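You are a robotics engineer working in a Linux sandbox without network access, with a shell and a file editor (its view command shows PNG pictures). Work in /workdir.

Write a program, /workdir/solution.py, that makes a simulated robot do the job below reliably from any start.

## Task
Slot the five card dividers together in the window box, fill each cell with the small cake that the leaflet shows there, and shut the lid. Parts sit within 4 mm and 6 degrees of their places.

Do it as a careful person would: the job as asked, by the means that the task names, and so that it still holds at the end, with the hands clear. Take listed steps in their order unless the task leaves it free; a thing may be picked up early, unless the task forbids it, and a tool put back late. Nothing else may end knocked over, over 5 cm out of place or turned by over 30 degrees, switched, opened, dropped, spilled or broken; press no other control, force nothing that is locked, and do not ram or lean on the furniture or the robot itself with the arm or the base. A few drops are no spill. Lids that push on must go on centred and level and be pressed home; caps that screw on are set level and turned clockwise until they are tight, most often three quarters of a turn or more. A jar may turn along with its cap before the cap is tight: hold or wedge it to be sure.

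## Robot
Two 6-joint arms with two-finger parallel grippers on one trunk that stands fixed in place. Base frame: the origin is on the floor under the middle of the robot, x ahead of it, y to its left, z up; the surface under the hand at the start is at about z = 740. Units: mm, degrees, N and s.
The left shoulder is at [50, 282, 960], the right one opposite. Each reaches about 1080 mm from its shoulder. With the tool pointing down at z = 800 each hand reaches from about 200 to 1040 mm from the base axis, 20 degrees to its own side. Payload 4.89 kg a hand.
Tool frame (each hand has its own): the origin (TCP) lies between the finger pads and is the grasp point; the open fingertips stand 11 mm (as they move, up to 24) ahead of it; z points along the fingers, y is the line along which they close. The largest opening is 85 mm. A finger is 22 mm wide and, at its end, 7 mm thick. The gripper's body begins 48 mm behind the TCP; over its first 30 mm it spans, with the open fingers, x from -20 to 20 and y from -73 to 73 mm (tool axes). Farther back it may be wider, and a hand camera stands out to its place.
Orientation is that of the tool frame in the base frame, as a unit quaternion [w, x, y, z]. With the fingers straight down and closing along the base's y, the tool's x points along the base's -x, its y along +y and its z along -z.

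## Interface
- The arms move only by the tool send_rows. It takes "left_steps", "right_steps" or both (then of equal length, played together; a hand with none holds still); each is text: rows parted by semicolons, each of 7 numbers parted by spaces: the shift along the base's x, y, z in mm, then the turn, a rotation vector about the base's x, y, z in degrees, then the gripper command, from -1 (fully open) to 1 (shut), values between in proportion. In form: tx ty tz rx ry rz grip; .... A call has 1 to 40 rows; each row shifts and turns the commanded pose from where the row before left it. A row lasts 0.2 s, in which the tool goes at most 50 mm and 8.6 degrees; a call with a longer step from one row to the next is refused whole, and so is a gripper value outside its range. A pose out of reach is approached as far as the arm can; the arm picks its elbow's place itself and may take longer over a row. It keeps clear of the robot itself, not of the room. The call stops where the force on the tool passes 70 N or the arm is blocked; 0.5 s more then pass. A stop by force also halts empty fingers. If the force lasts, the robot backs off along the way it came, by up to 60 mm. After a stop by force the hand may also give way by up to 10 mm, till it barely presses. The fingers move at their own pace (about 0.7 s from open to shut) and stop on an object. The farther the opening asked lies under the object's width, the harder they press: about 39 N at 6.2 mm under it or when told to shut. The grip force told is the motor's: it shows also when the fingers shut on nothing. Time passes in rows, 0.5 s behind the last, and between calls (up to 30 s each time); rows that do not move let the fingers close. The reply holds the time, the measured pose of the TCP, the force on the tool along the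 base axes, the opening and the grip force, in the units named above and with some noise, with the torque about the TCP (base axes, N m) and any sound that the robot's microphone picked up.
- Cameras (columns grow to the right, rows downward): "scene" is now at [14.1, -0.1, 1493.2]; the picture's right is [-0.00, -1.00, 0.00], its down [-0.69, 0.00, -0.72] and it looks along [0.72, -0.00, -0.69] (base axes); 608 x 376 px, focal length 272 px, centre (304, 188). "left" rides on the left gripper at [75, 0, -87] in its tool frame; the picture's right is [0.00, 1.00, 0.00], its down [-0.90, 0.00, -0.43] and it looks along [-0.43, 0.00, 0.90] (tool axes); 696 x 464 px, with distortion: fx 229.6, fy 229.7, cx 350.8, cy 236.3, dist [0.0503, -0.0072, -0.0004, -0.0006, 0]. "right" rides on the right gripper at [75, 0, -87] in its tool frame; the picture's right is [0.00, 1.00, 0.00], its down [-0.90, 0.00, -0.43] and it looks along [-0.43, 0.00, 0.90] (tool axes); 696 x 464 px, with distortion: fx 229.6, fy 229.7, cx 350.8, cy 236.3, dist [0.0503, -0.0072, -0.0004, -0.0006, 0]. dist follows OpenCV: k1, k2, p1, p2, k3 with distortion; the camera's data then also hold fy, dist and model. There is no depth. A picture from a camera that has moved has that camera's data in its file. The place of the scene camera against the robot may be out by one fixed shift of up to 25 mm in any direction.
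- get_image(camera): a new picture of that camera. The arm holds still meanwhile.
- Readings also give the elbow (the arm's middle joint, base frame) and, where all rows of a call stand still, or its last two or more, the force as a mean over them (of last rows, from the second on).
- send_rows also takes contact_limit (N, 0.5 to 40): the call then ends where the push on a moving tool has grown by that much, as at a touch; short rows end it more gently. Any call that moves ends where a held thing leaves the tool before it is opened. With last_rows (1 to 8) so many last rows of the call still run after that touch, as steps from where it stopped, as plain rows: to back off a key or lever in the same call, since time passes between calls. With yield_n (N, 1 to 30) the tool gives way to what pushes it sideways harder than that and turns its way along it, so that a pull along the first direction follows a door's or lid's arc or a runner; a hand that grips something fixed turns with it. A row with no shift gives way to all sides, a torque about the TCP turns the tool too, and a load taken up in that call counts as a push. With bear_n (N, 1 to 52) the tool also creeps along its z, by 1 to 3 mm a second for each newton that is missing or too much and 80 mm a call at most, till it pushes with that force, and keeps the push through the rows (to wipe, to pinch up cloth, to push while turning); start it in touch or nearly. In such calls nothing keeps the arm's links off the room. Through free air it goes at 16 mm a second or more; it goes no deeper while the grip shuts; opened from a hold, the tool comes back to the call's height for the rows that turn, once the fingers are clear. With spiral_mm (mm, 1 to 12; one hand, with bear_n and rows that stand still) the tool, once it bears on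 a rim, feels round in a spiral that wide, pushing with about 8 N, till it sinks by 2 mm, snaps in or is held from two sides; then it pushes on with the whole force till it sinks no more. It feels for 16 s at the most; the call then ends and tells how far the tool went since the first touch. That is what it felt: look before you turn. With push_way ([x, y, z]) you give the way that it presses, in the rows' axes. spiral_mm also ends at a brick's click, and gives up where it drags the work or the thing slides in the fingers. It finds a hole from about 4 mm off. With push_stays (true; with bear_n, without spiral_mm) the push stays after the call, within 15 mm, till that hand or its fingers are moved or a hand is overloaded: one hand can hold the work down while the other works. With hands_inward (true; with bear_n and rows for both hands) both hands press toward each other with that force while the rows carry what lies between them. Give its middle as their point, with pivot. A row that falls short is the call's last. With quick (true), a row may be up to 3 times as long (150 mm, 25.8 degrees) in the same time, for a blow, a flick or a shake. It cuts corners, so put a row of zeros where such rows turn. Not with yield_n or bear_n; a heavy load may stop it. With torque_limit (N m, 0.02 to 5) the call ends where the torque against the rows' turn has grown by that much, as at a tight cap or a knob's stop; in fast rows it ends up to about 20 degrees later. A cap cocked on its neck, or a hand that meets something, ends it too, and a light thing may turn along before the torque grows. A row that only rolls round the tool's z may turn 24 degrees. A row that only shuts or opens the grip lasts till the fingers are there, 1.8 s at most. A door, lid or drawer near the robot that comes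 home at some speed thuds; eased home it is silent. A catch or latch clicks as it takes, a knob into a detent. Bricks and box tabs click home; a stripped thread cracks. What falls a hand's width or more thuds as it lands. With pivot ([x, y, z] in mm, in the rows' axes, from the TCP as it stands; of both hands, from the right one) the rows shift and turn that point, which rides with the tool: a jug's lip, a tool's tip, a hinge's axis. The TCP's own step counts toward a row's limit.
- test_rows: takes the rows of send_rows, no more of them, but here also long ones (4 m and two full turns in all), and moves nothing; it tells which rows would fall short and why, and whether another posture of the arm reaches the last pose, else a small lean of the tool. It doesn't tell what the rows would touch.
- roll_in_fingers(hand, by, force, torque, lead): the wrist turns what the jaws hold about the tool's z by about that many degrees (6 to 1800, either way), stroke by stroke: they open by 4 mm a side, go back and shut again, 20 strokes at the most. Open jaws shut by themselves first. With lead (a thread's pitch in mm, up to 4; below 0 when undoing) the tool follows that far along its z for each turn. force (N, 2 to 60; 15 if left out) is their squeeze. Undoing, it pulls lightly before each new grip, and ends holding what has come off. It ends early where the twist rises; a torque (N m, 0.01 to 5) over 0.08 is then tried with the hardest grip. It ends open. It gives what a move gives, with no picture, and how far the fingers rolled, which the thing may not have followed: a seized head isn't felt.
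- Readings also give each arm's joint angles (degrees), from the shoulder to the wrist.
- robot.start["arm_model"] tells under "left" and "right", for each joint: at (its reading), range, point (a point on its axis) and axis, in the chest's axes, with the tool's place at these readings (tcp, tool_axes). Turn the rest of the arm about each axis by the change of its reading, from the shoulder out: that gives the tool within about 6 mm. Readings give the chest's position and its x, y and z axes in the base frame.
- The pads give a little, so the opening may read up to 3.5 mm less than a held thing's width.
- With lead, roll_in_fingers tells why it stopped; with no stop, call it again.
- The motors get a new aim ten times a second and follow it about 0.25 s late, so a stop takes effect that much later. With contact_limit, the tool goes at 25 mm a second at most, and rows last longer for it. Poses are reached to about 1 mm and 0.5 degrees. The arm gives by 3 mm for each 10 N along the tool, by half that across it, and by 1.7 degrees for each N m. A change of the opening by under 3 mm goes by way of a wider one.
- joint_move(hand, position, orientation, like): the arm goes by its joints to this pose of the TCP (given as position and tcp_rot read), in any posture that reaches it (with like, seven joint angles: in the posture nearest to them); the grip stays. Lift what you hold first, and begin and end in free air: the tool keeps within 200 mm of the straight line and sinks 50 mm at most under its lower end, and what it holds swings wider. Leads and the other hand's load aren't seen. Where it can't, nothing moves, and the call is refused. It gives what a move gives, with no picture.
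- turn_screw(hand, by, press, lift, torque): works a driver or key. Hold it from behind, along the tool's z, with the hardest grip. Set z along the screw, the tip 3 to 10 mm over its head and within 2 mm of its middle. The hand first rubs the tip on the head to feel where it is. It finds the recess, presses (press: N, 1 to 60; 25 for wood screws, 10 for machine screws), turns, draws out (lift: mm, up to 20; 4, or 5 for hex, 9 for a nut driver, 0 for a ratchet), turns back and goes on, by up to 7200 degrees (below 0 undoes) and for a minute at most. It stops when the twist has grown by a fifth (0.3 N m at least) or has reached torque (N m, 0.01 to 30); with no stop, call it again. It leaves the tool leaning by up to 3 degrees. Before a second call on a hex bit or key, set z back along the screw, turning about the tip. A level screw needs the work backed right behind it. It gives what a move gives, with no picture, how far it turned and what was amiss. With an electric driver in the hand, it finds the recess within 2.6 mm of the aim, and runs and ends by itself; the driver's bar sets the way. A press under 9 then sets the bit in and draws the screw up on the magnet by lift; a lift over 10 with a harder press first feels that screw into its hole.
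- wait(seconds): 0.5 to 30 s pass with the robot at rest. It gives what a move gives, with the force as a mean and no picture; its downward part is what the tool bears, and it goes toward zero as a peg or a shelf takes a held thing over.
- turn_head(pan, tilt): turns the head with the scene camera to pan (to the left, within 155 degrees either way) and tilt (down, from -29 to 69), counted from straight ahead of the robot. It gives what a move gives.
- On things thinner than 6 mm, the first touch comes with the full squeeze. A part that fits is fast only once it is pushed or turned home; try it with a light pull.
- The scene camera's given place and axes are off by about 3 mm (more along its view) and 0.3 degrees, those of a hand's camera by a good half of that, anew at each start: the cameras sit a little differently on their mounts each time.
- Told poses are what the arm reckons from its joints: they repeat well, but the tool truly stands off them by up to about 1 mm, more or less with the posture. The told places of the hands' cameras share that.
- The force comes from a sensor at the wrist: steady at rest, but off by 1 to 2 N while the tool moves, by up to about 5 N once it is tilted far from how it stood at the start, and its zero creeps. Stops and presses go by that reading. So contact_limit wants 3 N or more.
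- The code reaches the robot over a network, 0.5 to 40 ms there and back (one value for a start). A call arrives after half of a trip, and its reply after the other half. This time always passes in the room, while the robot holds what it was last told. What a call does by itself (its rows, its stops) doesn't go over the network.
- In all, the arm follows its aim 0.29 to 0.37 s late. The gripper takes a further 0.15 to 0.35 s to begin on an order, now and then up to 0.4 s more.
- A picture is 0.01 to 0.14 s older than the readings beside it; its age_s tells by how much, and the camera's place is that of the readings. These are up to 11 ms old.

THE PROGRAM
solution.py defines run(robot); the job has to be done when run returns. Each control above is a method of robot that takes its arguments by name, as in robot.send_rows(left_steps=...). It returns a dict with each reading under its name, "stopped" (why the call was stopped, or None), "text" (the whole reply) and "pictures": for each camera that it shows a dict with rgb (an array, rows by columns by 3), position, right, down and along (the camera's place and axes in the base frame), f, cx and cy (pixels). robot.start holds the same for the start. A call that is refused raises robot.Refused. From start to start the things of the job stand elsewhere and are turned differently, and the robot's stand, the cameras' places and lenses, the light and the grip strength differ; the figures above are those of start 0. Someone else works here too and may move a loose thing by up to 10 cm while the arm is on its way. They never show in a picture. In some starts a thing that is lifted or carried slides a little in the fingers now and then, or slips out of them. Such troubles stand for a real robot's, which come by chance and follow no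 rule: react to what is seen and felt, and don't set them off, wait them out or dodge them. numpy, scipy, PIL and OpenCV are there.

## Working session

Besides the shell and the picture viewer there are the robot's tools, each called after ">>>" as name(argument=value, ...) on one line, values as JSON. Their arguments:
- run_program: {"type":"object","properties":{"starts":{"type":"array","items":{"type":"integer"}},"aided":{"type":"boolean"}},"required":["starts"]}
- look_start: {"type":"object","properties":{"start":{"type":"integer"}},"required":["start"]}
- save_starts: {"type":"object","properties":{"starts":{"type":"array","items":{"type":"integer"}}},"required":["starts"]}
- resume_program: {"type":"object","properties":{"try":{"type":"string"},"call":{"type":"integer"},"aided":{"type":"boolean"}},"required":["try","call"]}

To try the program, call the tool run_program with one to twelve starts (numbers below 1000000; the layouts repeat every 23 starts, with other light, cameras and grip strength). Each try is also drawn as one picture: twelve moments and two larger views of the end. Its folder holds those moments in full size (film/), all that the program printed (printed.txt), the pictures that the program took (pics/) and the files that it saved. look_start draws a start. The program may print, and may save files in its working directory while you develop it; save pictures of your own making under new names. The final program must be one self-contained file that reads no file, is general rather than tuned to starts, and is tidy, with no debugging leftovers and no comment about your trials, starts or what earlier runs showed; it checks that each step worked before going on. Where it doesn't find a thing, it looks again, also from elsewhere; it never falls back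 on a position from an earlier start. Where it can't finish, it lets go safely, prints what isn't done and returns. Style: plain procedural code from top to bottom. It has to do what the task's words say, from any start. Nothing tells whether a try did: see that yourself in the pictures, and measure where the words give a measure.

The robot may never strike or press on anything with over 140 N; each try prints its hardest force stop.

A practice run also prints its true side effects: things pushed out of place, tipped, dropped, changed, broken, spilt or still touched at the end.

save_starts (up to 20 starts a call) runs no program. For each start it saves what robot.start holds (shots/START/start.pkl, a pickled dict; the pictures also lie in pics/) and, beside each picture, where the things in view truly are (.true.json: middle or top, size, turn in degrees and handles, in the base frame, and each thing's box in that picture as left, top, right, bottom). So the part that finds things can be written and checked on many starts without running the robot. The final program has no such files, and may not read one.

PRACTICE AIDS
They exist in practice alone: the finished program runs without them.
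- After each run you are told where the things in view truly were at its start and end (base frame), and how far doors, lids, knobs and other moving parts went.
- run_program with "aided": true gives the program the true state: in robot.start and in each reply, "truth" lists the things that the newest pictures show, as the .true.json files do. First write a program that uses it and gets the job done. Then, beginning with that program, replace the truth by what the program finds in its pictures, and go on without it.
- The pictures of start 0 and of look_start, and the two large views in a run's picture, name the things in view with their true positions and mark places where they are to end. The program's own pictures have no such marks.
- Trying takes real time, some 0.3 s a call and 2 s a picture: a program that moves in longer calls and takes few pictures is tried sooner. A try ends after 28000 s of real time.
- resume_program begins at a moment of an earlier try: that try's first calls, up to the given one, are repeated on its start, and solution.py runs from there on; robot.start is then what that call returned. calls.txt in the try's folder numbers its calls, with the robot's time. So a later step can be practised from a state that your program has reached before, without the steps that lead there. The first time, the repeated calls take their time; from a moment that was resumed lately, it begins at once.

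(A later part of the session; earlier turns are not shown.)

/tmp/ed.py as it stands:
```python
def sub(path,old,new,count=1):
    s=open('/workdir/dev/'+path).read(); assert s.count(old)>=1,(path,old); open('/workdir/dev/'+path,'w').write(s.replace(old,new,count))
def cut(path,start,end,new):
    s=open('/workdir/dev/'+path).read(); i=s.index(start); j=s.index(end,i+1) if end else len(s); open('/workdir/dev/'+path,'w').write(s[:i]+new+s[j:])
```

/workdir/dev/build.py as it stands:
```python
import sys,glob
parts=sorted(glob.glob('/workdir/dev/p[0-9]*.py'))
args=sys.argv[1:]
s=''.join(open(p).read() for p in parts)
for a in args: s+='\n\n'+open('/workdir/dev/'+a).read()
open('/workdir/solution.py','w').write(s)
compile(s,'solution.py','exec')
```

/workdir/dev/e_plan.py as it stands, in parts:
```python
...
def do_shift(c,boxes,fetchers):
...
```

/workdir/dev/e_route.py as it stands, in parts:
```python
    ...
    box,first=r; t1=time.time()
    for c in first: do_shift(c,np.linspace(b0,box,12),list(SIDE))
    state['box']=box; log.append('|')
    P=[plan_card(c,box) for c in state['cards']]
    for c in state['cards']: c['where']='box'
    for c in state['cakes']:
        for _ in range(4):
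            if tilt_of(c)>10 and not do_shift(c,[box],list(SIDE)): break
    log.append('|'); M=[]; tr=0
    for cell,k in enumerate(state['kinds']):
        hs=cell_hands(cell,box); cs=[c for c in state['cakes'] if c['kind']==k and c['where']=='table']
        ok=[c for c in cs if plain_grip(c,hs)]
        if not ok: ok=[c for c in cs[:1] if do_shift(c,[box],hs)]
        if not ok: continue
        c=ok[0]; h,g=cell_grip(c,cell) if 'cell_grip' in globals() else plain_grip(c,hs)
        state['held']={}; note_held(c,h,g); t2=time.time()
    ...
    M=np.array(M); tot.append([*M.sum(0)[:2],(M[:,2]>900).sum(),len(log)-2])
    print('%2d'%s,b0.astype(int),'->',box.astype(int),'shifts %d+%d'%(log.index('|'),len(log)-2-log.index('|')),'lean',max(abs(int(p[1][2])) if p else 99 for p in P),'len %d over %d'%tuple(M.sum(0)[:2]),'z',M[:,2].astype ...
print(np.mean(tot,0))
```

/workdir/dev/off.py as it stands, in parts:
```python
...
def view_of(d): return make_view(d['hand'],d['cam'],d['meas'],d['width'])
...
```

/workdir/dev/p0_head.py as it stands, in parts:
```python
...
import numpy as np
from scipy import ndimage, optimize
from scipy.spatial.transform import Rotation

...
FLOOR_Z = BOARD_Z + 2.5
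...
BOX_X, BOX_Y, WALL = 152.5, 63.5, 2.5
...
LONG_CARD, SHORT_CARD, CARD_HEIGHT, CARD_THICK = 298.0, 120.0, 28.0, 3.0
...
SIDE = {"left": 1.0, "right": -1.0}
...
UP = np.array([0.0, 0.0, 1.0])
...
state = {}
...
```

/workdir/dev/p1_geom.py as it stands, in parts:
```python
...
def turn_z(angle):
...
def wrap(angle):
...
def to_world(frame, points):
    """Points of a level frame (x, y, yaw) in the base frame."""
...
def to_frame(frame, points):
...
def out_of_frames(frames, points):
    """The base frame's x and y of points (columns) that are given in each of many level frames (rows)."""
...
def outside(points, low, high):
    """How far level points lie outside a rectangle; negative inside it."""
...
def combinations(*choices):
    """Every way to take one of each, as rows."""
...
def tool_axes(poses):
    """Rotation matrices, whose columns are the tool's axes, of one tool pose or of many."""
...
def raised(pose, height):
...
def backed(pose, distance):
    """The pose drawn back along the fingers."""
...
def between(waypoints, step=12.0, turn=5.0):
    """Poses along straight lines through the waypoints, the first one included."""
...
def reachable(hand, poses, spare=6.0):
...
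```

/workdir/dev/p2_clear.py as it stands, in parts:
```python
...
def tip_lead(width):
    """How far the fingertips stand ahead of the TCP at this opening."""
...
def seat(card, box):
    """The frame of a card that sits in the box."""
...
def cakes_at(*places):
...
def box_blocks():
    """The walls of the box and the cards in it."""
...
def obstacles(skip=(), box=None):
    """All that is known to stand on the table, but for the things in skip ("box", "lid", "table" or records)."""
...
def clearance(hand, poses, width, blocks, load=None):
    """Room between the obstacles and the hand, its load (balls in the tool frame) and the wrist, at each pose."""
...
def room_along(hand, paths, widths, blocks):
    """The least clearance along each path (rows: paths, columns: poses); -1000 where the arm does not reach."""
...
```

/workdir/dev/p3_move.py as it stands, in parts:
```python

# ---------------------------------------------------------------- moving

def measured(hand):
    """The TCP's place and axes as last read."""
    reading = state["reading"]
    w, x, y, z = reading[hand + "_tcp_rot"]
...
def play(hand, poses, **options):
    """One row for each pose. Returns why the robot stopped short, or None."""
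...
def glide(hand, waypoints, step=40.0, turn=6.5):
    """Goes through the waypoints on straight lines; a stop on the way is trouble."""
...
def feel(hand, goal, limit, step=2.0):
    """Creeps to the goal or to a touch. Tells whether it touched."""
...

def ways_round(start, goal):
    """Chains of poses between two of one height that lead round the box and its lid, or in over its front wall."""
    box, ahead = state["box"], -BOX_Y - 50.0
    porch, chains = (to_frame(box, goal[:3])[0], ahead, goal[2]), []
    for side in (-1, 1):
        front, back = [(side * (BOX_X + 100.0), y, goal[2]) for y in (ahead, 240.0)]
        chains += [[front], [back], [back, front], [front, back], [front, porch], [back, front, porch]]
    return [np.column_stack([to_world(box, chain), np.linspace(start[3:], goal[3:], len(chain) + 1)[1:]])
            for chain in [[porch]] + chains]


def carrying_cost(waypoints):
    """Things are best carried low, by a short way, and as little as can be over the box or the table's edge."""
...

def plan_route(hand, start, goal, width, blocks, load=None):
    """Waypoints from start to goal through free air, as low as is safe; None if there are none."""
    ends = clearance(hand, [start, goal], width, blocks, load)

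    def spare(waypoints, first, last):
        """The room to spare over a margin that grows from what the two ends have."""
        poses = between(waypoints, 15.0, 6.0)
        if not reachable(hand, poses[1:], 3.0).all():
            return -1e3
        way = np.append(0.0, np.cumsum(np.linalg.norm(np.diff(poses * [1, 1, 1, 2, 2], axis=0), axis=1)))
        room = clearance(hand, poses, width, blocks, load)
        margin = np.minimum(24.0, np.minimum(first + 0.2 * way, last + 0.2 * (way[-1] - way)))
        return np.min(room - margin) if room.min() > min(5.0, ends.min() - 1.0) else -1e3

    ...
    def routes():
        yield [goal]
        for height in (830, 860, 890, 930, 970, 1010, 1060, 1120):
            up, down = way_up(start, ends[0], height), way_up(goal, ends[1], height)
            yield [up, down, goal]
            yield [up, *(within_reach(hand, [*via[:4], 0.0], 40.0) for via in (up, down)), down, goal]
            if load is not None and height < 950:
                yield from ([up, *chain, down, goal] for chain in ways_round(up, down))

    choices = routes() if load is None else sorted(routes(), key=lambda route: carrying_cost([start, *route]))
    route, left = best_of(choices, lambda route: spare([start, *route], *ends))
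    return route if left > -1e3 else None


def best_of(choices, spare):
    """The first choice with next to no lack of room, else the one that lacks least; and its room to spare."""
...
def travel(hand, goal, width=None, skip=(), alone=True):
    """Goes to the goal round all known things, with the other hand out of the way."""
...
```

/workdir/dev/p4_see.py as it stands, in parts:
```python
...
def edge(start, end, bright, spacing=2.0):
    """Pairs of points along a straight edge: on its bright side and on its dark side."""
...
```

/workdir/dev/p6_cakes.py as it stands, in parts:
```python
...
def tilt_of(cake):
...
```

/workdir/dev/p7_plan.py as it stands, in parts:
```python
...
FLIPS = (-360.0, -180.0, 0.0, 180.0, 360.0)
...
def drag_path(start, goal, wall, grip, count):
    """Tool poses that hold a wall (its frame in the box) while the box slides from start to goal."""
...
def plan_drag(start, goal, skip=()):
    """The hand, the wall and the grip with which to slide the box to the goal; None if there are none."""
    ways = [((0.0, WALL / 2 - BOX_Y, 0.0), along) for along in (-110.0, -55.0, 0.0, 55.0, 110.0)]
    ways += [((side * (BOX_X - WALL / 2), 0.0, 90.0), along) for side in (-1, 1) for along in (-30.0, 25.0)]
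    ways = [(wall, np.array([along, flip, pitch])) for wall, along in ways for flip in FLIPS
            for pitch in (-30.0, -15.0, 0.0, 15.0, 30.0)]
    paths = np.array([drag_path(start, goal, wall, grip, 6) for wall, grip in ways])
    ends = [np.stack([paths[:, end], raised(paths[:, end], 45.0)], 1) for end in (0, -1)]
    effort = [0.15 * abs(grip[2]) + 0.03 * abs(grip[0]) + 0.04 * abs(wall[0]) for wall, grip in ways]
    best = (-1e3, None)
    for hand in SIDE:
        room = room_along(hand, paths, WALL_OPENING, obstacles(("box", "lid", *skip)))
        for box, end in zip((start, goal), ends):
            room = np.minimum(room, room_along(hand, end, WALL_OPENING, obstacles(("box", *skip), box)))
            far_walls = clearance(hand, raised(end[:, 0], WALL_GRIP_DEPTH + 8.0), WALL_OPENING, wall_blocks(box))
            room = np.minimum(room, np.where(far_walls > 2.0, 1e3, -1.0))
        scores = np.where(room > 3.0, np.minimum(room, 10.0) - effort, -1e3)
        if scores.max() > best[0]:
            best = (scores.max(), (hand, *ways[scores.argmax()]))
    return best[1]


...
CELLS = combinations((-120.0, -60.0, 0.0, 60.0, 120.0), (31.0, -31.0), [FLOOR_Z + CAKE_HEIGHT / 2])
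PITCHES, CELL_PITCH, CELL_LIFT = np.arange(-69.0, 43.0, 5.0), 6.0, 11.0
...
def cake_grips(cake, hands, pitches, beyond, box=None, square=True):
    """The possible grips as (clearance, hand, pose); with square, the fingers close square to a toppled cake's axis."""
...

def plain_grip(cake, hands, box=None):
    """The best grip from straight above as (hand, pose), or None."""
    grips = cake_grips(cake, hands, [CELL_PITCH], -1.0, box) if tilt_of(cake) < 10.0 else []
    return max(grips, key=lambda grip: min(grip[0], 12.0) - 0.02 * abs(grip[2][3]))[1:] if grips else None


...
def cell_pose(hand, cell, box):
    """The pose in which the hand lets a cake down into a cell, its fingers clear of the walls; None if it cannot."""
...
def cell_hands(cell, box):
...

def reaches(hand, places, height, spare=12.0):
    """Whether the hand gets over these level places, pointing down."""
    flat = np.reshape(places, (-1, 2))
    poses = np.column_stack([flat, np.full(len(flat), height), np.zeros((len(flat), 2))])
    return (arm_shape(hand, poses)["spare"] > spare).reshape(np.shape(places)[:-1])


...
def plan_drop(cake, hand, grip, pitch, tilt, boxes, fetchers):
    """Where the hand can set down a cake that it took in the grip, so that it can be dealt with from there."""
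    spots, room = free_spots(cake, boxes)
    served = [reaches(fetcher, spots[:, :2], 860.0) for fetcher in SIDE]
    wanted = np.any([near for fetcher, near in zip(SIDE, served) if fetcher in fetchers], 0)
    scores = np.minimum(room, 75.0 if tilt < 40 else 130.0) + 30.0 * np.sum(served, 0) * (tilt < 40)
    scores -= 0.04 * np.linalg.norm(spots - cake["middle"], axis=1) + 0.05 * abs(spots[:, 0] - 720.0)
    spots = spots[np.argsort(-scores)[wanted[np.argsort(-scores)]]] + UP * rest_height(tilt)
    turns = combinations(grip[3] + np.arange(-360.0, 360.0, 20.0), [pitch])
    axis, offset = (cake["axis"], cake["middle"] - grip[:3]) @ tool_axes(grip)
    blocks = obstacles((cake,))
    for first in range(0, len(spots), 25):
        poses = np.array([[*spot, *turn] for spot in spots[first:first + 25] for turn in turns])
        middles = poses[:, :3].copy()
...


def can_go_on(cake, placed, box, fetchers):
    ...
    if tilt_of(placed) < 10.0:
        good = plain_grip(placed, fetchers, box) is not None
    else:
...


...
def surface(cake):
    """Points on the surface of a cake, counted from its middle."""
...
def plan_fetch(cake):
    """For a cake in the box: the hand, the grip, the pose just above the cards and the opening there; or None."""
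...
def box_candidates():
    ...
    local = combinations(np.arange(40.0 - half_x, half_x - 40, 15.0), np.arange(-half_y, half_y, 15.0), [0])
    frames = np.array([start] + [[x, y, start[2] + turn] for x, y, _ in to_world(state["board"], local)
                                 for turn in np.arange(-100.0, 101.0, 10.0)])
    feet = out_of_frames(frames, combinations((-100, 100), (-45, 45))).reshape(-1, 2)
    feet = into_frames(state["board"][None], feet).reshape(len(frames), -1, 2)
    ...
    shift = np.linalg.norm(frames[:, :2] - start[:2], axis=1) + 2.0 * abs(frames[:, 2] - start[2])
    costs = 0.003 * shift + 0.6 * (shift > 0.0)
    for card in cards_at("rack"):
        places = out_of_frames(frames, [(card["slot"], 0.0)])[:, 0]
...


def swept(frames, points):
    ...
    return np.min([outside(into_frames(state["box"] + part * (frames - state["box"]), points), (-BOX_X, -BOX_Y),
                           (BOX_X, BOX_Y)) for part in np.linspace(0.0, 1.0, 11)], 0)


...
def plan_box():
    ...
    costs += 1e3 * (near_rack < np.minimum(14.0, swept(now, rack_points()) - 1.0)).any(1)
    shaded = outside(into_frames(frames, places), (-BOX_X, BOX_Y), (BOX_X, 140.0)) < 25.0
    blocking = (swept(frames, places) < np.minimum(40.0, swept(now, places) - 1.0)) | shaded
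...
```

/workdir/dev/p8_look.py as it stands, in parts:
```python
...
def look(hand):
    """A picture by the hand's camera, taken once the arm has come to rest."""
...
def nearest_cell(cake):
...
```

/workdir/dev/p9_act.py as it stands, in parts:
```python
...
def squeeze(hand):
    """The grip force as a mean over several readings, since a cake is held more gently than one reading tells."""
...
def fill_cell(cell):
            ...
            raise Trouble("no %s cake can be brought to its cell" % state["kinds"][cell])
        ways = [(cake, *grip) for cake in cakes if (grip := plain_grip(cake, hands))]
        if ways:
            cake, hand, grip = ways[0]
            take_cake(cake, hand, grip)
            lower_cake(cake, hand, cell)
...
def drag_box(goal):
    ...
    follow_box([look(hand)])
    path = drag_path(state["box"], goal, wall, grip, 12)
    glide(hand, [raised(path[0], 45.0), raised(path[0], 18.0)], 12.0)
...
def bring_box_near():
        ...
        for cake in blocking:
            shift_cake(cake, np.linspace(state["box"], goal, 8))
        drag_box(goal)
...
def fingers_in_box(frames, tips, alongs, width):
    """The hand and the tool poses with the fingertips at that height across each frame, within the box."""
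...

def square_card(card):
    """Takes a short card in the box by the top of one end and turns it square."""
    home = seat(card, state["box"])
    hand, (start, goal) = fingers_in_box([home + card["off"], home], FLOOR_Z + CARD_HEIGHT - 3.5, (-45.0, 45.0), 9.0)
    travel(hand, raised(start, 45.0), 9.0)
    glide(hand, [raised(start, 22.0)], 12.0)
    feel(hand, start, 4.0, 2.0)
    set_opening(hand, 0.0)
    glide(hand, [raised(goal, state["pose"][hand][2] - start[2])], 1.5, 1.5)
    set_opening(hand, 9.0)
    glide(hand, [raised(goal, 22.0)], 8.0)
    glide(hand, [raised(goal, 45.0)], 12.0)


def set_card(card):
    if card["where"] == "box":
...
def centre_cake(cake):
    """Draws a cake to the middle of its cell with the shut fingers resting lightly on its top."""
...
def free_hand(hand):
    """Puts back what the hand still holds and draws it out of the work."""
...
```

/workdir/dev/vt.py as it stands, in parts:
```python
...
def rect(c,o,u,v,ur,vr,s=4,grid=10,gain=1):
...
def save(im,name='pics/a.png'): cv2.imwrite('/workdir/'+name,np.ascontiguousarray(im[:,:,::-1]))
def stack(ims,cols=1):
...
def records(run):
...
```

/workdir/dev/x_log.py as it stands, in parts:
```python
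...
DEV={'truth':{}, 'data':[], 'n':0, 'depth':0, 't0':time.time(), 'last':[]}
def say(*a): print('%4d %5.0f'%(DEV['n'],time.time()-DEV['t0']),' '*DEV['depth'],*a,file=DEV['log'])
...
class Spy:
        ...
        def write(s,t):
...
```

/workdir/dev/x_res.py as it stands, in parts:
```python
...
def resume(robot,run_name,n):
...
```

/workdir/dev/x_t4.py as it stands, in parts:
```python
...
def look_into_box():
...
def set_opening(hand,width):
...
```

View /workdir/runs/037_start167/film.png

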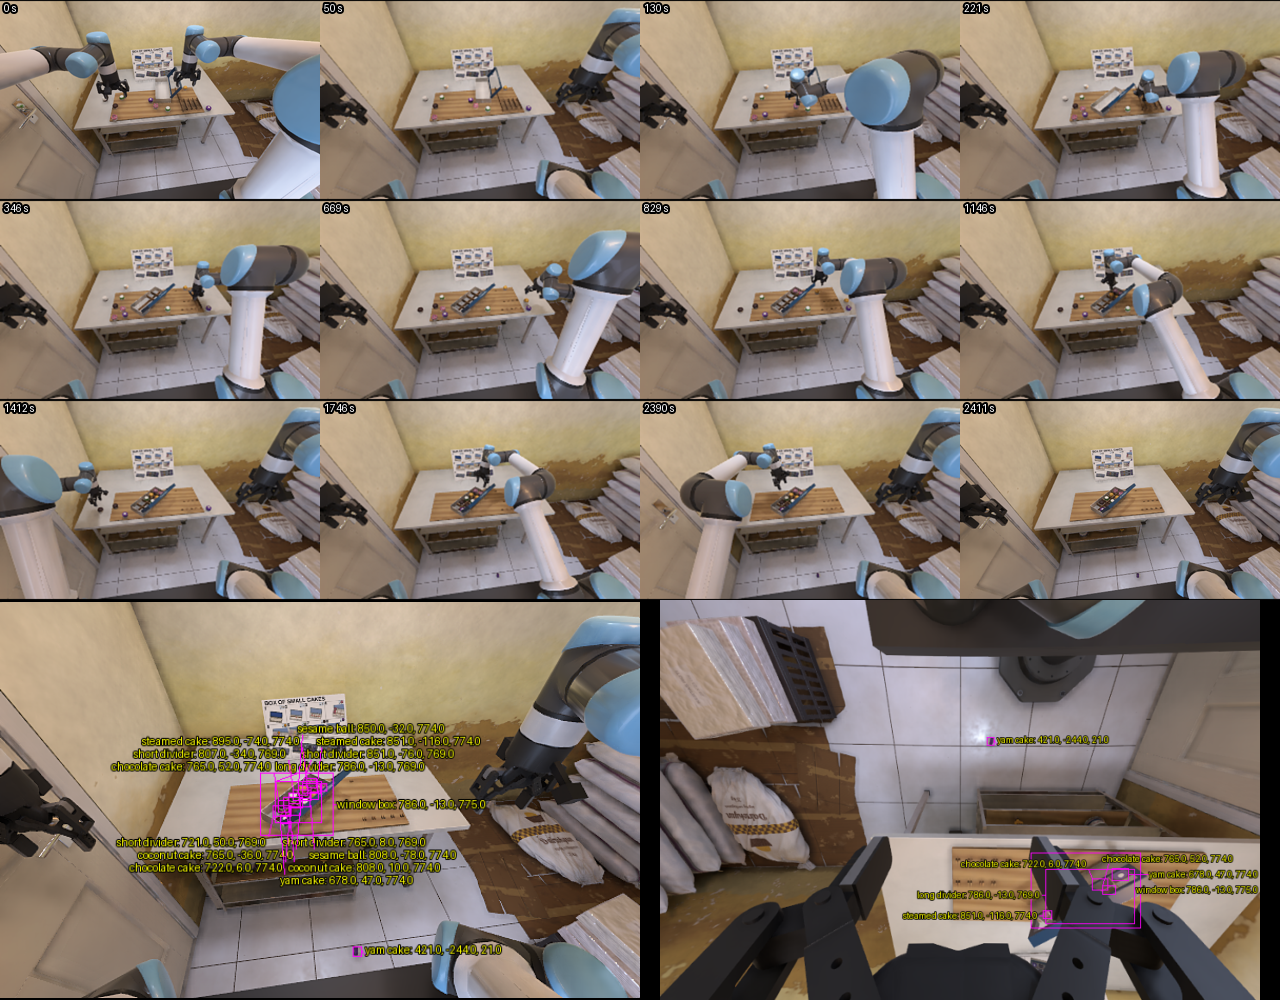

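```bash
cd /workdir; cp -r dev /tmp/dev_ctx9; cat > /tmp/e2.py <<'EOF'
import sys; sys.path.insert(0,'/tmp')
from ed import *
sub('p0_head.py','from scipy import ndimage, optimize\n','from scipy import ndimage, optimize, sparse\n')
cut('p3_move.py','def ways_round','def plan_route','''def carrying_cost(places):
    """Things are best carried low, and as little as can be over the box, its lid or the table's front edge."""
    over_box = outside(to_frame(state["box"], places)[:, :2], (-BOX_X, -BOX_Y), (BOX_X, 130.0)) < 22.0
    near_edge = np.clip((state["board"][0] - 70.0 - places[:, 0]) / 40.0, 0.0, None)
    return (1.0 + 8.0 * over_box + 3.0 * near_edge) * (1.0 + (places[:, 2] - CARRY_LEVELS[0]) / 40.0)


def cheapest_chain(places, costs, first, last):
    """The places in a grid, each a neighbour of the one before, that lead from first to last at the least cost."""
    pairs = spatial.KDTree(places).query_pairs(1.8 * CARRY_GRID, output_type="ndarray")
    lengths = np.linalg.norm(places[pairs[:, 0]] - places[pairs[:, 1]], axis=1)
    graph = sparse.csr_matrix((lengths * costs[pairs].mean(1), pairs.T), shape=(len(places),) * 2)
    before, chain = sparse.csgraph.dijkstra(graph, False, last, return_predecessors=True)[1], [first]
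    while chain[-1] != last:
        chain.append(before[chain[-1]])
    return chain


def carrying_route(hand, start, goal, width, blocks, load, ends):
    """Waypoints for a loaded hand, which turns in the first part of its way; ends is the room at start and goal."""
    axes = np.arange(600.0, 1021.0, CARRY_GRID), np.arange(-560.0, 561.0, CARRY_GRID), CARRY_LEVELS
    places = combinations(*axes)
    gone, left = (np.linalg.norm(places[:, :2] - end[:2], axis=1) for end in (start, goal))
    part = np.clip(1.4 * gone / (gone + left + 1.0), 0.0, 1.0)[:, None]
    poses = np.column_stack([places, start[3:] + part * (goal[3:] - start[3:])])
    room, near = np.full(len(poses), -1e3), gone + left < gone[left.argmin()] + 500.0
    for level in CARRY_LEVELS:
        rows = np.flatnonzero(near & (places[:, 2] == level) & reachable(hand, poses, 8.0))
        room[rows] = clearance(hand, poses[rows], width, blocks, load) if len(rows) else 0.0
    lack = np.minimum(CARRY_MARGIN, np.minimum(ends[0] + 0.2 * gone, ends[1] + 0.2 * left)) - room
    costs = carrying_cost(places) + 20.0 * np.clip(lack, 0.0, 50.0)
    first, last = (np.argmin(np.linalg.norm((places - end[:3]) * (1.0, 1.0, 0.2), axis=1) + np.clip(lack, 0.0, 50.0))
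                   for end in (start, goal))
    way, field = poses[cheapest_chain(places, costs, first, last)], costs.reshape([len(axis) for axis in axes])

    def cost_along(waypoints):
        line = between(waypoints * (1, 1, 1, 0, 0), 5.0)[:, :3]
        values = ndimage.map_coordinates(field, (line - places[0]).T / CARRY_GRID, order=1, mode="nearest")
        return np.linalg.norm(np.diff(line, axis=0), axis=1) @ (values[1:] + values[:-1])

    kept = [0]
    while kept[-1] < len(way) - 1:
        kept.append(next(later for later in range(len(way) - 1, kept[-1], -1)
                         if cost_along(way[[kept[-1], later]]) <= 1.03 * cost_along(way[kept[-1]:later + 1])))
    return [*way[kept], goal]


''')
sub('p0_head.py','optimize, sparse\n','optimize, sparse, spatial\n')
sub('p3_move.py','# ---------------------------------------------------------------- moving\n','''# ---------------------------------------------------------------- moving

CARRY_GRID, CARRY_MARGIN, CARRY_LEVELS = 20.0, 14.0, np.arange(860.0, 1001.0, 20.0)

''')
sub('p3_move.py','''    ends = clearance(hand, [start, goal], width, blocks, load)
''','''    ends, wanted = clearance(hand, [start, goal], width, blocks, load), 24.0 if load is None else CARRY_MARGIN - 4.0
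''')
sub('p3_move.py','margin = np.minimum(24.0, np','margin = np.minimum(wanted, np')
sub('p3_move.py','''        yield [goal]
        for height''','''        if load is not None and np.linalg.norm(goal[:2] - start[:2]) > 50.0 and max(start[2], goal[2]) < 1000.0:
            yield carrying_route(hand, start, goal, width, blocks, load, ends)
        yield [goal]
        for height''')
cut('p3_move.py','            if load is not None and height < 950','    return route if left','''
    route, left = best_of(routes(), lambda route: spare([start, *route], *ends))
''')
sub('p7_plan.py','''def plain_grip(cake, hands, box=None):
    """The best grip from straight above as (hand, pose), or None."""
    grips = cake_grips(cake, hands, [CELL_PITCH], -1.0, box) if tilt_of(cake) < 10.0 else []
    return max(grips, key=lambda grip: min(grip[0], 12.0) - 0.02 * abs(grip[2][3]))[1:] if grips else None
''','''def plain_grips(cake, hands, box=None):
    return cake_grips(cake, hands, [CELL_PITCH], -1.0, box) if tilt_of(cake) < 10.0 else []
''')
sub('p7_plan.py','good = plain_grip(placed, fetchers, box) is not None','good = len(plain_grips(placed, fetchers, box)) > 0')
sub('p7_plan.py','''def reaches(''','''def plan_filling(cell, cakes):
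    """The cake, the hand and the grip that fill a cell with room to spare and little turning; or None."""
    goals = {hand: cell_pose(hand, cell, state["box"]) for hand in cell_hands(cell, state["box"])}
    ways = [(min(room, 10.0) - 0.04 * abs(pose[3] - goals[hand][3]), cake, hand, pose)
            for cake in cakes for room, hand, pose in plain_grips(cake, goals)]
    return max(ways, key=lambda way: way[0])[1:] if ways else None


def reaches(''')
sub('p9_act.py','''        ways = [(cake, *grip) for cake in cakes if (grip := plain_grip(cake, hands))]
        if ways:
            cake, hand, grip = ways[0]
''','''        plan = plan_filling(cell, cakes)
        if plan:
            cake, hand, grip = plan
''')
s=open('/workdir/dev/e_route.py').read()
s=s.replace("ok=[c for c in cs if plain_grip(c,hs)]\n        if not ok: ok=[c for c in cs[:1] if do_shift(c,[box],hs)]\n        if not ok: continue\n        c=ok[0]; h,g=cell_grip(c,cell) if 'cell_grip' in globals() else plain_grip(c,hs)",
"pl=plan_filling(cell,cs)\n        if not pl and do_shift(cs[0],[box],hs): pl=plan_filling(cell,cs)\n        if not pl: print('   NO FILL',cell); continue\n        c,h,g=pl")
s=s.replace("        c['where']='box'\n        if route","        c['where']='box'; nv.append(len(route or []))\n        if route").replace("M=[]; tr=0","M=[]; tr=0; nv=[]").replace("'minx %d'%M[:,3].min()","'minx %d'%M[:,3].min(),''.join('%x'%k for k in nv)")
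open('/workdir/dev/e_route.py','w').write(s)
EOF
python3 /tmp/e2.py; sed -n '/^def plan_route/,/^def best_of/p' dev/p3_move.py; cat > /tmp/both.sh <<'EOF'
cd /workdir; python3 dev/e_route.py 0 1 2 3 4 5 6 7 8 9 10 11 > /tmp/ra.txt 2>&1 & python3 dev/e_route.py 12 13 14 15 16 17 18 19 20 21 22 > /tmp/rb.txt 2>&1; wait; cat /tmp/ra.txt /tmp/rb.txt
EOF
time bash /tmp/both.sh
```

```text
def plan_route(hand, start, goal, width, blocks, load=None):
    """Waypoints from start to goal through free air, as low as is safe; None if there are none."""
    ends, wanted = clearance(hand, [start, goal], width, blocks, load), 24.0 if load is None else CARRY_MARGIN - 4.0

    def spare(waypoints, first, last):
        """The room to spare over a margin that grows from what the two ends have."""
        poses = between(waypoints, 15.0, 6.0)
        if not reachable(hand, poses[1:], 3.0).all():
            return -1e3
        way = np.append(0.0, np.cumsum(np.linalg.norm(np.diff(poses * [1, 1, 1, 2, 2], axis=0), axis=1)))
        room = clearance(hand, poses, width, blocks, load)
        margin = np.minimum(wanted, np.minimum(first + 0.2 * way, last + 0.2 * (way[-1] - way)))
        return np.min(room - margin) if room.min() > min(5.0, ends.min() - 1.0) else -1e3

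    def way_up(pose, room, height):
        rise = max(0.0, height - pose[2])
        tops = [raised(pose, rise), backed(pose, rise / max(0.5, np.cos(np.radians(pose[4]))))]
        tops += [tops[0] + [*(20.0 + 0.4 * rise) * heading(yaw), 0, 0] for yaw in range(0, 360, 45)]
        return best_of([within_reach(hand, top) for top in tops], lambda top: spare([pose, top], room, 24.0))[0]

    def routes():
        if load is not None and np.linalg.norm(goal[:2] - start[:2]) > 50.0 and max(start[2], goal[2]) < 1000.0:
            yield carrying_route(hand, start, goal, width, blocks, load, ends)
        yield [goal]
        for height in (830, 860, 890, 930, 970, 1010, 1060, 1120):
            up, down = way_up(start, ends[0], height), way_up(goal, ends[1], height)
            yield [up, down, goal]
            yield [up, *(within_reach(hand, [*via[:4], 0.0], 40.0) for via in (up, down)), down, goal]

    route, left = best_of(routes(), lambda route: spare([start, *route], *ends))
    return route if left > -1e3 else None


def best_of(choices, spare):
 0 [835  80  94] -> [699 172 114] shifts 2+3 lean 8 len 445 over 130 z [860 860 860 860 860 860 860 860 860 860] minx 620 3545343553 2+4.3s
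 1 [795  72   1] -> [743  40   1] shifts 0+4 lean 0 len 502 over 144 z [ 980  980  860  980  980  860  980 1010  980  860] minx 620 6745545384 2+4.4s
 2 [834 -54 164] -> [824 -16 254] shifts 0+1 lean 8 len 391 over 51 z [860 860 860 860 860 860 860 860 860 860] minx 660 4566565554 3+4.3s
 3 [840  -5 -93] -> [ 803   -5 -113] shifts 0+0 lean 16 len 414 over 64 z [860 860 860 860 860 860 860 860 860 860] minx 654 8453545755 2+4.6s
 4 [866 -70 -90] -> [ 743  -55 -170] shifts 2+0 lean 24 len 433 over 110 z [860 860 980 860 860 860 860 860 980 980] minx 620 3463343455 2+3.9s
 5 [893  76   1] -> [798  45 -79] shifts 2+4 lean 0 len 447 over 109 z [860 900 860 860 860 860 880 860 860 860] minx 720 4544484645 1+5.0s
   NO FILL 7
 6 [ 917 -137  175] -> [773 -10 135] shifts 2+9 lean 24 len 419 over 144 z [860 860 860 860 860 980 860 880 860] minx 635 337546435 2+3.5s
 7 [912 142   4] -> [733 140  94] shifts 3+4 lean 24 len 395 over 113 z [860 860 860 860 860 860 860 860 860 860] minx 695 3454465633 2+4.4s
 8 [889  68  89] -> [728  45  99] shifts 1+2 lean 0 len 486 over 118 z [860 860 860 860 860 860 860 860 860 860] minx 638 4635663443 2+5.0s
 9 [866 -20 -90] -> [ 818   -5 -110] shifts 1+0 lean 8 len 387 over 60 z [860 860 860 860 860 860 860 860 860 860] minx 638 5473545536 2+4.5s
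10 [862 -63 -90] -> [786  11 -70] shifts 1+4 lean 0 len 438 over 53 z [880 860 860 860 860 860 860 860 860 860] minx 640 5547563873 2+4.2s
11 [900 110 -94] -> [ 745   59 -174] shifts 2+1 lean 0 len 398 over 95 z [860 860 860 860 980 860 860 860 980 980] minx 620 3444533355 2+4.2s
[429.58  99.25   1.17   4.  ]
12 [866 130 -90] -> [758 130 -70] shifts 3+2 lean 0 len 397 over 80 z [860 860 860 860 860 860 860 860 860 860] minx 620 4536573644 2+4.5s
13 [912  29  69] -> [758  60 -21] shifts 1+1 lean 0 len 510 over 101 z [920 860 860 900 860 880 980 980 860 860] minx 600 9347486643 2+4.4s
14 [934  29 128] -> [773 135 148] shifts 1+3 lean 0 len 536 over 154 z [860 980 860 980 980 980 860 860 980 980] minx 600 5746673486 2+4.1s
15 [822  27 157] -> [743  60 117] shifts 0+6 lean 8 len 506 over 122 z [860 860 860 860 860 860 860 860 860 930] minx 650 5745443443 2+4.8s
16 [866 -20 -90] -> [833 -20 -70] shifts 0+2 lean 0 len 397 over 57 z [860 860 860 860 860 860 860 860 860 860] minx 655 3446565443 2+3.8s
17 [ 879 -112   27] -> [803 -40 107] shifts 0+7 lean 24 len 438 over 155 z [930 860 860 890 860 860 860 860 860 860] minx 639 3343344534 2+4.6s
18 [894  96 148] -> [747 111 178] shifts 2+3 lean 0 len 386 over 88 z [860 860 980 860 860 860 860 860 880 980] minx 620 3464445347 2+4.8s
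19 [839 100  -4] -> [743  95  -4] shifts 0+2 lean 8 len 443 over 115 z [ 980  980  860 1010  980  860  980  860  860  860] minx 620 5933546344 2+4.8s
20 [ 826  -68 -130] -> [ 773  -25 -110] shifts 0+5 lean 8 len 448 over 51 z [860 860 860 860 860 860 860 860 860 860] minx 640 6385386755 2+4.5s
21 [899 -49  84] -> [ 773 -100   24] shifts 2+1 lean 0 len 540 over 170 z [ 980  980  860 1010  980 1010  980  980  860  860] minx 650 6533735643 2+4.6s
22 [ 928 -168  180] -> [788 -55 250] shifts 3+1 lean 24 len 384 over 50 z [880 860 860 860 860 860 860 860 860 860] minx 640 4465387663 2+4.1s
[453.18 103.91   2.27   4.09]
real	1m52.778s
user	3m22.195s
sys	0m0.529s
```

```bash
cd /workdir; cat > /tmp/e3.py <<'EOF'
import sys; sys.path.insert(0,'/tmp')
from ed import *
sub('p7_plan.py','''    frames = np.array([start] + [[x, y, start[2] + turn] for x, y, _ in to_world(state["board"], local)
                                 for turn in np.arange(-100.0, 101.0, 10.0)])
''','''    frames = np.array([start] + [[x, y, start[2] + turn] for x, y, _ in to_world(state["board"], local)
                                 for turn in np.arange(-200.0, 201.0, 10.0)])
''')
sub('p7_plan.py','''    costs = 0.003 * shift + 0.6 * (shift > 0.0)
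''','''    lid_in_the_way = np.minimum(1.0 + np.sin(np.radians(frames[:, 2])), 1.0)
    near_edge = np.maximum(state["board"][0] - 70.0 - out_of_frames(frames, CELLS - (0, 70, 0))[..., 0], 0.0).mean(1)
    costs = 0.003 * shift + 0.6 * (shift > 0.0) + 8.0 * lid_in_the_way + 0.03 * near_edge
''')
sub('p7_plan.py','for part in np.linspace(0.0, 1.0, 11)], 0)','for part in np.linspace(0.0, 1.0, 19)], 0)')
sub('p7_plan.py','drag_path(start, goal, wall, grip, 6) for','drag_path(start, goal, wall, grip, 9) for')
sub('p9_act.py','path = drag_path(state["box"], goal, wall, grip, 12)','path = drag_path(state["box"], goal, wall, grip, 21)')
sub('p9_act.py','np.linspace(state["box"], goal, 8)','np.linspace(state["box"], goal, 16)')
s=open('/workdir/dev/e_route.py').read()
s=s.replace("np.linspace(b0,box,12),list(SIDE))","np.linspace(b0,box,16),list(SIDE))\n    dr=plan_drag(b0,box) if not np.allclose(b0,box) else 0").replace("'shifts %d","dr and (dr[0][0],int(dr[1][0]),dr[2].astype(int).tolist()),'shifts %d").replace("'z',M[:,2].astype(int)","'zmax',M[:,2].max(),(M[:,2]>900).sum()")
open('/workdir/dev/e_route.py','w').write(s)
EOF
python3 /tmp/e3.py; time bash /tmp/both.sh
```

```text
 0 [835  80  94] -> [774  82 -76] ('l', 0, [0, 0, 0]) shifts 3+2 lean 0 len 436 over 58 zmax 860.0 0 minx 636 5563356753 2+4.4s
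 1 [795  72   1] -> [773 145 -79] ('l', 0, [0, 0, 0]) shifts 2+3 lean 0 len 363 over 64 zmax 860.0 0 minx 640 4467366333 2+4.5s
 2 [834 -54 164] -> [824 -16 254] ('l', 0, [0, -180, 0]) shifts 0+1 lean 8 len 391 over 51 zmax 860.0 0 minx 660 4566565554 2+4.4s
 3 [840  -5 -93] -> [ 818   25 -103] ('l', 0, [55, 0, 0]) shifts 0+0 lean 8 len 463 over 47 zmax 880.0 0 minx 654 6337545655 3+4.7s
 4 [866 -70 -90] -> [788   5 -90] ('l', 0, [0, 0, 0]) shifts 3+1 lean 0 len 390 over 55 zmax 860.0 0 minx 638 3465356553 3+4.4s
 5 [893  76   1] -> [828  30 -79] ('l', 0, [-55, 0, 0]) shifts 2+4 lean 0 len 442 over 72 zmax 880.0 0 minx 700 7648484554 1+4.3s
 6 [ 917 -137  175] -> [818 -40 285] ('r', 0, [55, -180, 0]) shifts 1+4 lean 0 len 412 over 57 zmax 860.0 0 minx 636 3554735865 3+4.2s
 7 [912 142   4] -> [808  80 -76] ('l', 0, [-55, 0, 0]) shifts 4+3 lean 0 len 404 over 79 zmax 860.0 0 minx 680 5834535743 2+5.2s
 8 [889  68  89] -> [773  30 279] ('l', 0, [55, -180, 30]) shifts 1+2 lean 0 len 392 over 63 zmax 860.0 0 minx 640 5474363663 3+4.5s
 9 [866 -20 -90] -> [ 818   -5 -100] ('l', 0, [0, 0, 0]) shifts 2+0 lean 0 len 384 over 64 zmax 860.0 0 minx 638 4543655586 3+4.1s
10 [862 -63 -90] -> [786  11 -70] ('l', 0, [0, 0, 0]) shifts 1+4 lean 0 len 438 over 53 zmax 880.0 0 minx 640 5547563873 3+4.1s
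11 [900 110 -94] -> [820  59 -84] ('l', 0, [0, 0, 0]) shifts 3+0 lean 0 len 380 over 55 zmax 860.0 0 minx 633 3345357854 3+4.1s
[407.92  59.83   0.     3.83]
12 [866 130 -90] -> [773 130 -80] ('l', 0, [0, 0, 0]) shifts 3+1 lean 0 len 390 over 59 zmax 860.0 0 minx 650 4447376944 2+4.4s
13 [912  29  69] -> [788  30 -71] ('r', 0, [-110, 0, 15]) shifts 1+2 lean 0 len 423 over 57 zmax 880.0 0 minx 640 4564535734 2+4.9s
14 [934  29 128] -> [803  30 278] ('l', 0, [110, -180, 0]) shifts 1+1 lean 0 len 382 over 51 zmax 880.0 0 minx 637 3536357834 2+4.5s
15 [822  27 157] -> [803  30 277] ('l', 0, [0, -180, 0]) shifts 0+6 lean 0 len 424 over 48 zmax 880.0 0 minx 650 5476756643 2+4.6s
16 [866 -20 -90] -> [803 -20 -90] ('l', 0, [0, 0, 0]) shifts 1+2 lean 0 len 379 over 53 zmax 860.0 0 minx 650 3464555353 3+4.5s
   NO SHIFT sesame [945. 111. 771.] 0
   NO FILL 3
17 [ 879 -112   27] -> [788   5 -83] ('r', 0, [0, 0, 0]) shifts 0+3 lean 0 len 389 over 58 zmax 860.0 0 minx 651 345576653 2+4.1s
18 [894  96 148] -> [807  81 268] ('l', 0, [55, -180, 0]) shifts 0+1 lean 0 len 366 over 47 zmax 860.0 0 minx 620 4556365553 3+4.3s
19 [839 100  -4] -> [788  80 -84] ('l', 0, [0, 0, 0]) shifts 1+1 lean 0 len 403 over 52 zmax 860.0 0 minx 650 5455667343 2+4.5s
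20 [ 826  -68 -130] -> [ 788  -10 -100] ('l', 0, [0, 0, 0]) shifts 0+5 lean 0 len 460 over 55 zmax 880.0 0 minx 650 3575397765 2+4.7s
21 [899 -49  84] -> [818 -40 -86] ('r', 0, [-110, 0, 15]) shifts 2+0 lean 0 len 343 over 50 zmax 860.0 0 minx 635 3356555344 3+3.2s
22 [ 928 -168  180] -> [788 -10 270] ('r', 0, [55, -180, 0]) shifts 3+1 lean 0 len 375 over 62 zmax 860.0 0 minx 650 5557355534 2+4.3s
[394.    53.82   0.     3.18]
real	1m51.871s
user	3m24.521s
sys	0m0.710s
```

```bash
cd /workdir; cat > /tmp/e4.py <<'EOF'
import sys; sys.path.insert(0,'/tmp')
from ed import *
sub('p7_plan.py','(-BOX_X, BOX_Y), (BOX_X, 140.0)) < 25.0','(-BOX_X, BOX_Y), (BOX_X, 300.0)) < 25.0')
sub('p7_plan.py','''    scores -= 0.04 * np.linalg.norm(spots - cake["middle"], axis=1) + 0.05 * abs(spots[:, 0] - 720.0)
''','''    scores -= 0.04 * np.linalg.norm(spots - cake["middle"], axis=1) + 0.3 * near_edge(spots)
''')
sub('p3_move.py','''def carrying_cost(places):''','''def near_edge(places):
    """How far places lie within the strip from which a dropped cake could roll over the table's front edge."""
    return np.maximum(state["board"][0] - 70.0 - places[..., 0], 0.0)


def carrying_cost(places):''')
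sub('p3_move.py','''    near_edge = np.clip((state["board"][0] - 70.0 - places[:, 0]) / 40.0, 0.0, None)
    return (1.0 + 8.0 * over_box + 3.0 * near_edge) *''','''    return (1.0 + 8.0 * over_box + 0.075 * near_edge(places)) *''')
sub('p7_plan.py','''    near_edge = np.maximum(state["board"][0] - 70.0 - out_of_frames(frames, CELLS - (0, 70, 0))[..., 0], 0.0).mean(1)
    costs = 0.003 * shift + 0.6 * (shift > 0.0) + 8.0 * lid_in_the_way + 0.03 * near_edge
''','''    ways_in = out_of_frames(frames, CELLS - (0.0, 70.0, 0.0))
    costs = 0.003 * shift + 0.6 * (shift > 0.0) + 8.0 * lid_in_the_way + 0.03 * near_edge(ways_in).mean(1)
''')
EOF
python3 /tmp/e4.py; cat > /tmp/v1.py <<'EOF'
exec(open('/workdir/dev/off.py').read())
D=vt.records('037_start168'); ims=[]
for d in D:
    if 'fetch_stray' in d['tag']:
        state.clear(); state.update(pickle.loads(d['state'])); c=cakes_at('astray')[0]
        v=view_of(d); b=state['box']
        t=[t for t in d['truth'] if 'sesame' in t['name'] and np.linalg.norm(t['centre']-c['middle'])<20]
        p=plan_fetch(c)
        print(d['n'],'off',to_frame(b,c['middle'])-CELLS[nearest_cell(c)],'axis',c['axis']@turn_z(b[2]),'true',[(to_frame(b,x['centre'])-CELLS[nearest_cell(c)],x['tilt']) for x in t],'yaw',wrap(d['pose'][3]-b[2]).round(),d['pose'][4],'cards',[round(k['off'][2]) for k in state['cards']], 'w',d['width'])
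        prev=[e for e in D if e['n']<d['n'] and 'look_into_box' in e['tag']][-5]
        ims.append(vt.rect(prev['cam'],to_world(b,(0,0,780)),turn_z(b[2])[:,0],-turn_z(b[2])[:,1],(-155,0),(-70,70),3,0))
save(stack(ims,3))
EOF
python3 /tmp/v1.py
```

```text
646 off [10.08 -2.37  2.  ] axis [-0.92  0.37  0.13] true [(array([ 9.03, -1.99,  2.5 ]), 76)] yaw -130.0 8.0 cards [0, 0, 9, 0, 0] w 56.8
805 off [-1.54  0.38  2.  ] axis [-0.89  0.43  0.14] true [(array([-2.63,  1.13,  2.5 ]), 76)] yaw 60.0 0.0 cards [0, -4, 9, 0, 0] w 49.6
955 off [ 1.14 -3.5   2.  ] axis [-0.81  0.48 -0.34] true [(array([-1.79, -1.48,  2.5 ]), 97)] yaw 60.0 0.0 cards [0, -11, 11, 0, 0] w 50.4
1094 off [ 0.78 -3.3   2.  ] axis [-0.79  0.51 -0.34] true [(array([-1.61, -1.27,  2.5 ]), 97)] yaw 60.0 0.0 cards [0, -11, 12, 0, 0] w 50.4
1313 off [ 0.68 -4.15  2.  ] axis [-0.82  0.47 -0.33] true [(array([-2.22, -2.75,  2.5 ]), 97)] yaw 50.0 0.0 cards [0, 0, 1, 0, 0] w 56.0
1581 off [-0.03 -4.92  2.  ] axis [-0.71  0.62 -0.32] true [(array([-2.92, -3.22,  2.5 ]), 97)] yaw 50.0 0.0 cards [0, 0, 1, 0, 0] w 50.4
1721 off [-0.27 -6.38  2.  ] axis [-0.71  0.63 -0.32] true [(array([-3.07, -4.09,  2.5 ]), 97)] yaw -130.0 8.0 cards [0, -2, 4, 0, -1] w 50.1
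```

View /workdir/pics/a.png

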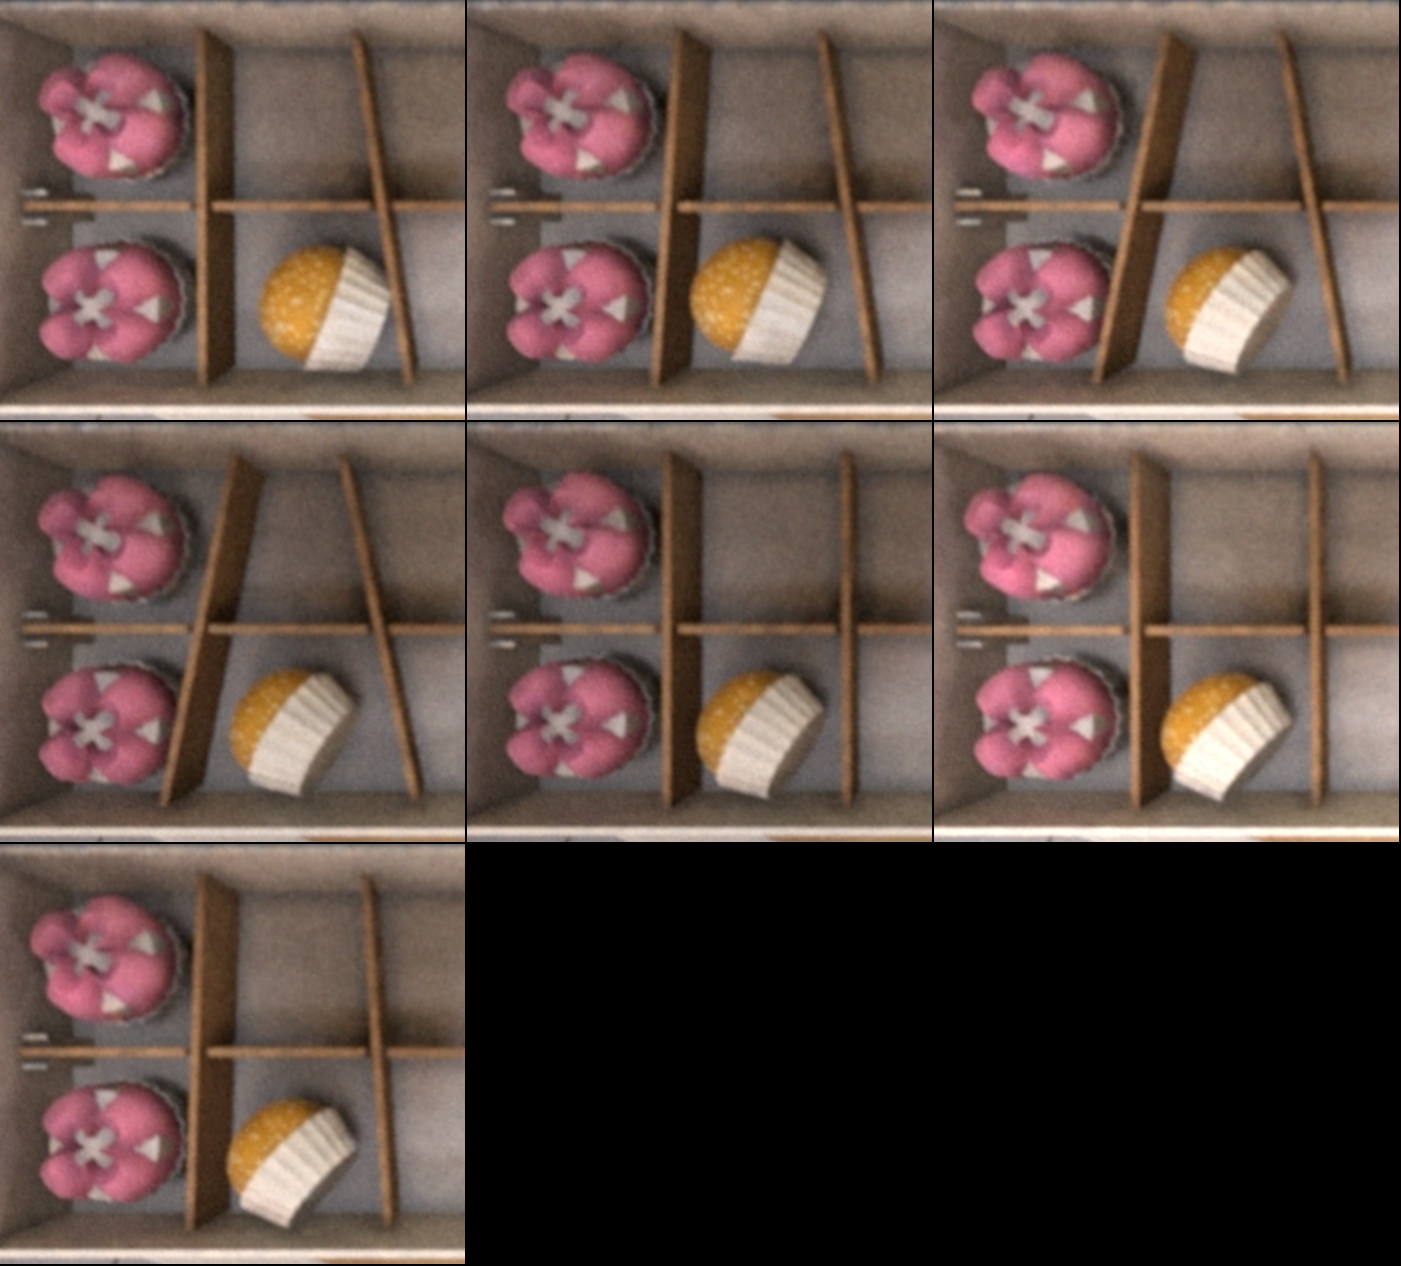

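```bash
cd /workdir; cat > /tmp/e5.py <<'EOF'
import sys; sys.path.insert(0,'/tmp')
from ed import *
cut('p9_act.py','def square_card','def set_card','''def square_card(card):
    """Draws a short card in the box square, with the shut fingers resting on the top of one end."""
    home = seat(card, state["box"])
    frames = [home + card["off"] * part - [0.0, 0.0, np.clip(0.4 * card["off"][2], -4.5, 4.5)] for part in (1.0, -0.05)]
    hand, (start, goal) = fingers_in_box(frames, FLOOR_Z + CARD_HEIGHT, (-46.0, 46.0), 0.0)
    travel(hand, raised(start, 45.0), 0.0)
    glide(hand, [raised(start, 14.0)], 12.0)
    glide(hand, [raised(start, 2.0)], 2.0)
    play(hand, between([raised(start, 2.0)] * 6 + [raised(goal, 2.0)], 1.0), bear_n=3.5)
    glide(hand, [raised(goal, 8.0)], 2.0)
    glide(hand, [raised(goal, 45.0)], 12.0)


''')
EOF
python3 /tmp/e5.py; cat > dev/x_t6.py <<'EOF'
exec(open('/workdir/dev/x_t4.py').read().split('def test(robot)')[0])
def true_stray(c):
    T=[t for t in DEV['last'] if t['name'].split()[0]==c['kind'] and np.linalg.norm(t['centre'][:2]-c['middle'][:2])<25]
    return ' '.join('z%.0f t%d'%(t['centre'][2],t['tilt']) for t in T)
def try_grip(phi,tips,under):
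    c=cakes_at('astray')[0]; box=state['box']; best=None
    for hand in SIDE:
        for flip in FLIPS:
            pose=np.array([*(c['middle']+UP*tips),box[2]+phi-90+flip,0.]); y=tool_axes(pose)[:,1]
            s=surface(c)@y; width=np.ptp(s)-under; pose[:3]+=y*(s.max()+s.min())/2
            inward=(to_world(box,CELLS[nearest_cell(c)])-pose[:3])*(1,1,0); pose[:3]+=np.clip(inward,-3,3)
            pose=backed(pose,tip_lead(width))
            room=room_along(hand,[[pose,raised(pose,45)]],width,obstacles(('box',c)))[0]
            if room>2 and (best is None or abs(pose[3])<abs(best[1][3])): best=hand,pose,width
    hand,grip,width=best
    say('TRY phi %d tips %d width %.1f axis %.0f room %.1f'%(phi,tips,width,(np.degrees(np.arctan2(*c['axis'][1::-1]))-box[2])%180,clearance(hand,grip,width,box_blocks())[0]))
    high=raised(grip,FLOOR_Z+CARD_HEIGHT+1.5-c['middle'][2]-tips)
    travel(hand,raised(high,45),width+5,(c,)); glide(hand,[raised(high,16)],10); feel(hand,high,4,1)
    set_opening(hand,width); feel(hand,grip,5,1); here=state['pose'][hand]
    say('short %.1f'%(here[2]-grip[2])); squeeze(hand)
    for _ in range(2):
        stop=play(hand,between([here,raised(here,21)],3.0)[1:])
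        if not stop: break
    squeeze(hand); look(hand); say('RESULT',stop and stop[:60],true_stray(c))
    glide(hand,[raised(here,1)],3.0); set_opening(hand,width+4); glide(hand,[raised(high,5)],2.0); glide(hand,[raised(high,45)],10)
def test(robot):
    square_card([k for k in state['cards'] if k['slot']==-30][0]) if False else None
    centre_cake(cakes_at('astray')[0]); look_into_box()
    square_card([k for k in state['cards'] if k['slot']==-30][0]); look_into_box()
    for g in ((45,1,3.5),(45,-4,3.5),(30,1,3.5),(135,-5,3.5),(45,-4,3.5),(0,0,3.5)):
        try: try_grip(*g)
        except Trouble as t:
            say('TROUBLE',t)
            for h in SIDE: free_hand(h)
        look_into_box()
        if not cakes_at('astray'): break
def run(robot):
    resume(robot,'037_start168',642)
    try:
        look_into_box(); test(robot)
    except Exception: say(traceback.format_exc())
    finally: pickle.dump(DEV['data'],open('data.pkl','wb'))
EOF
python3 dev/build.py x_log.py x_res.py x_t6.py; grep -n "^ *64[0-4]" runs/037_start168/calls.txt | cut -c1-120
```

```text
640:640 966.0 s send_rows
641:641 966.8 s send_rows
642:642 966.9 s get_image
643:643 973.1 s send_rows
644:644 979.0 s send_rows
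```

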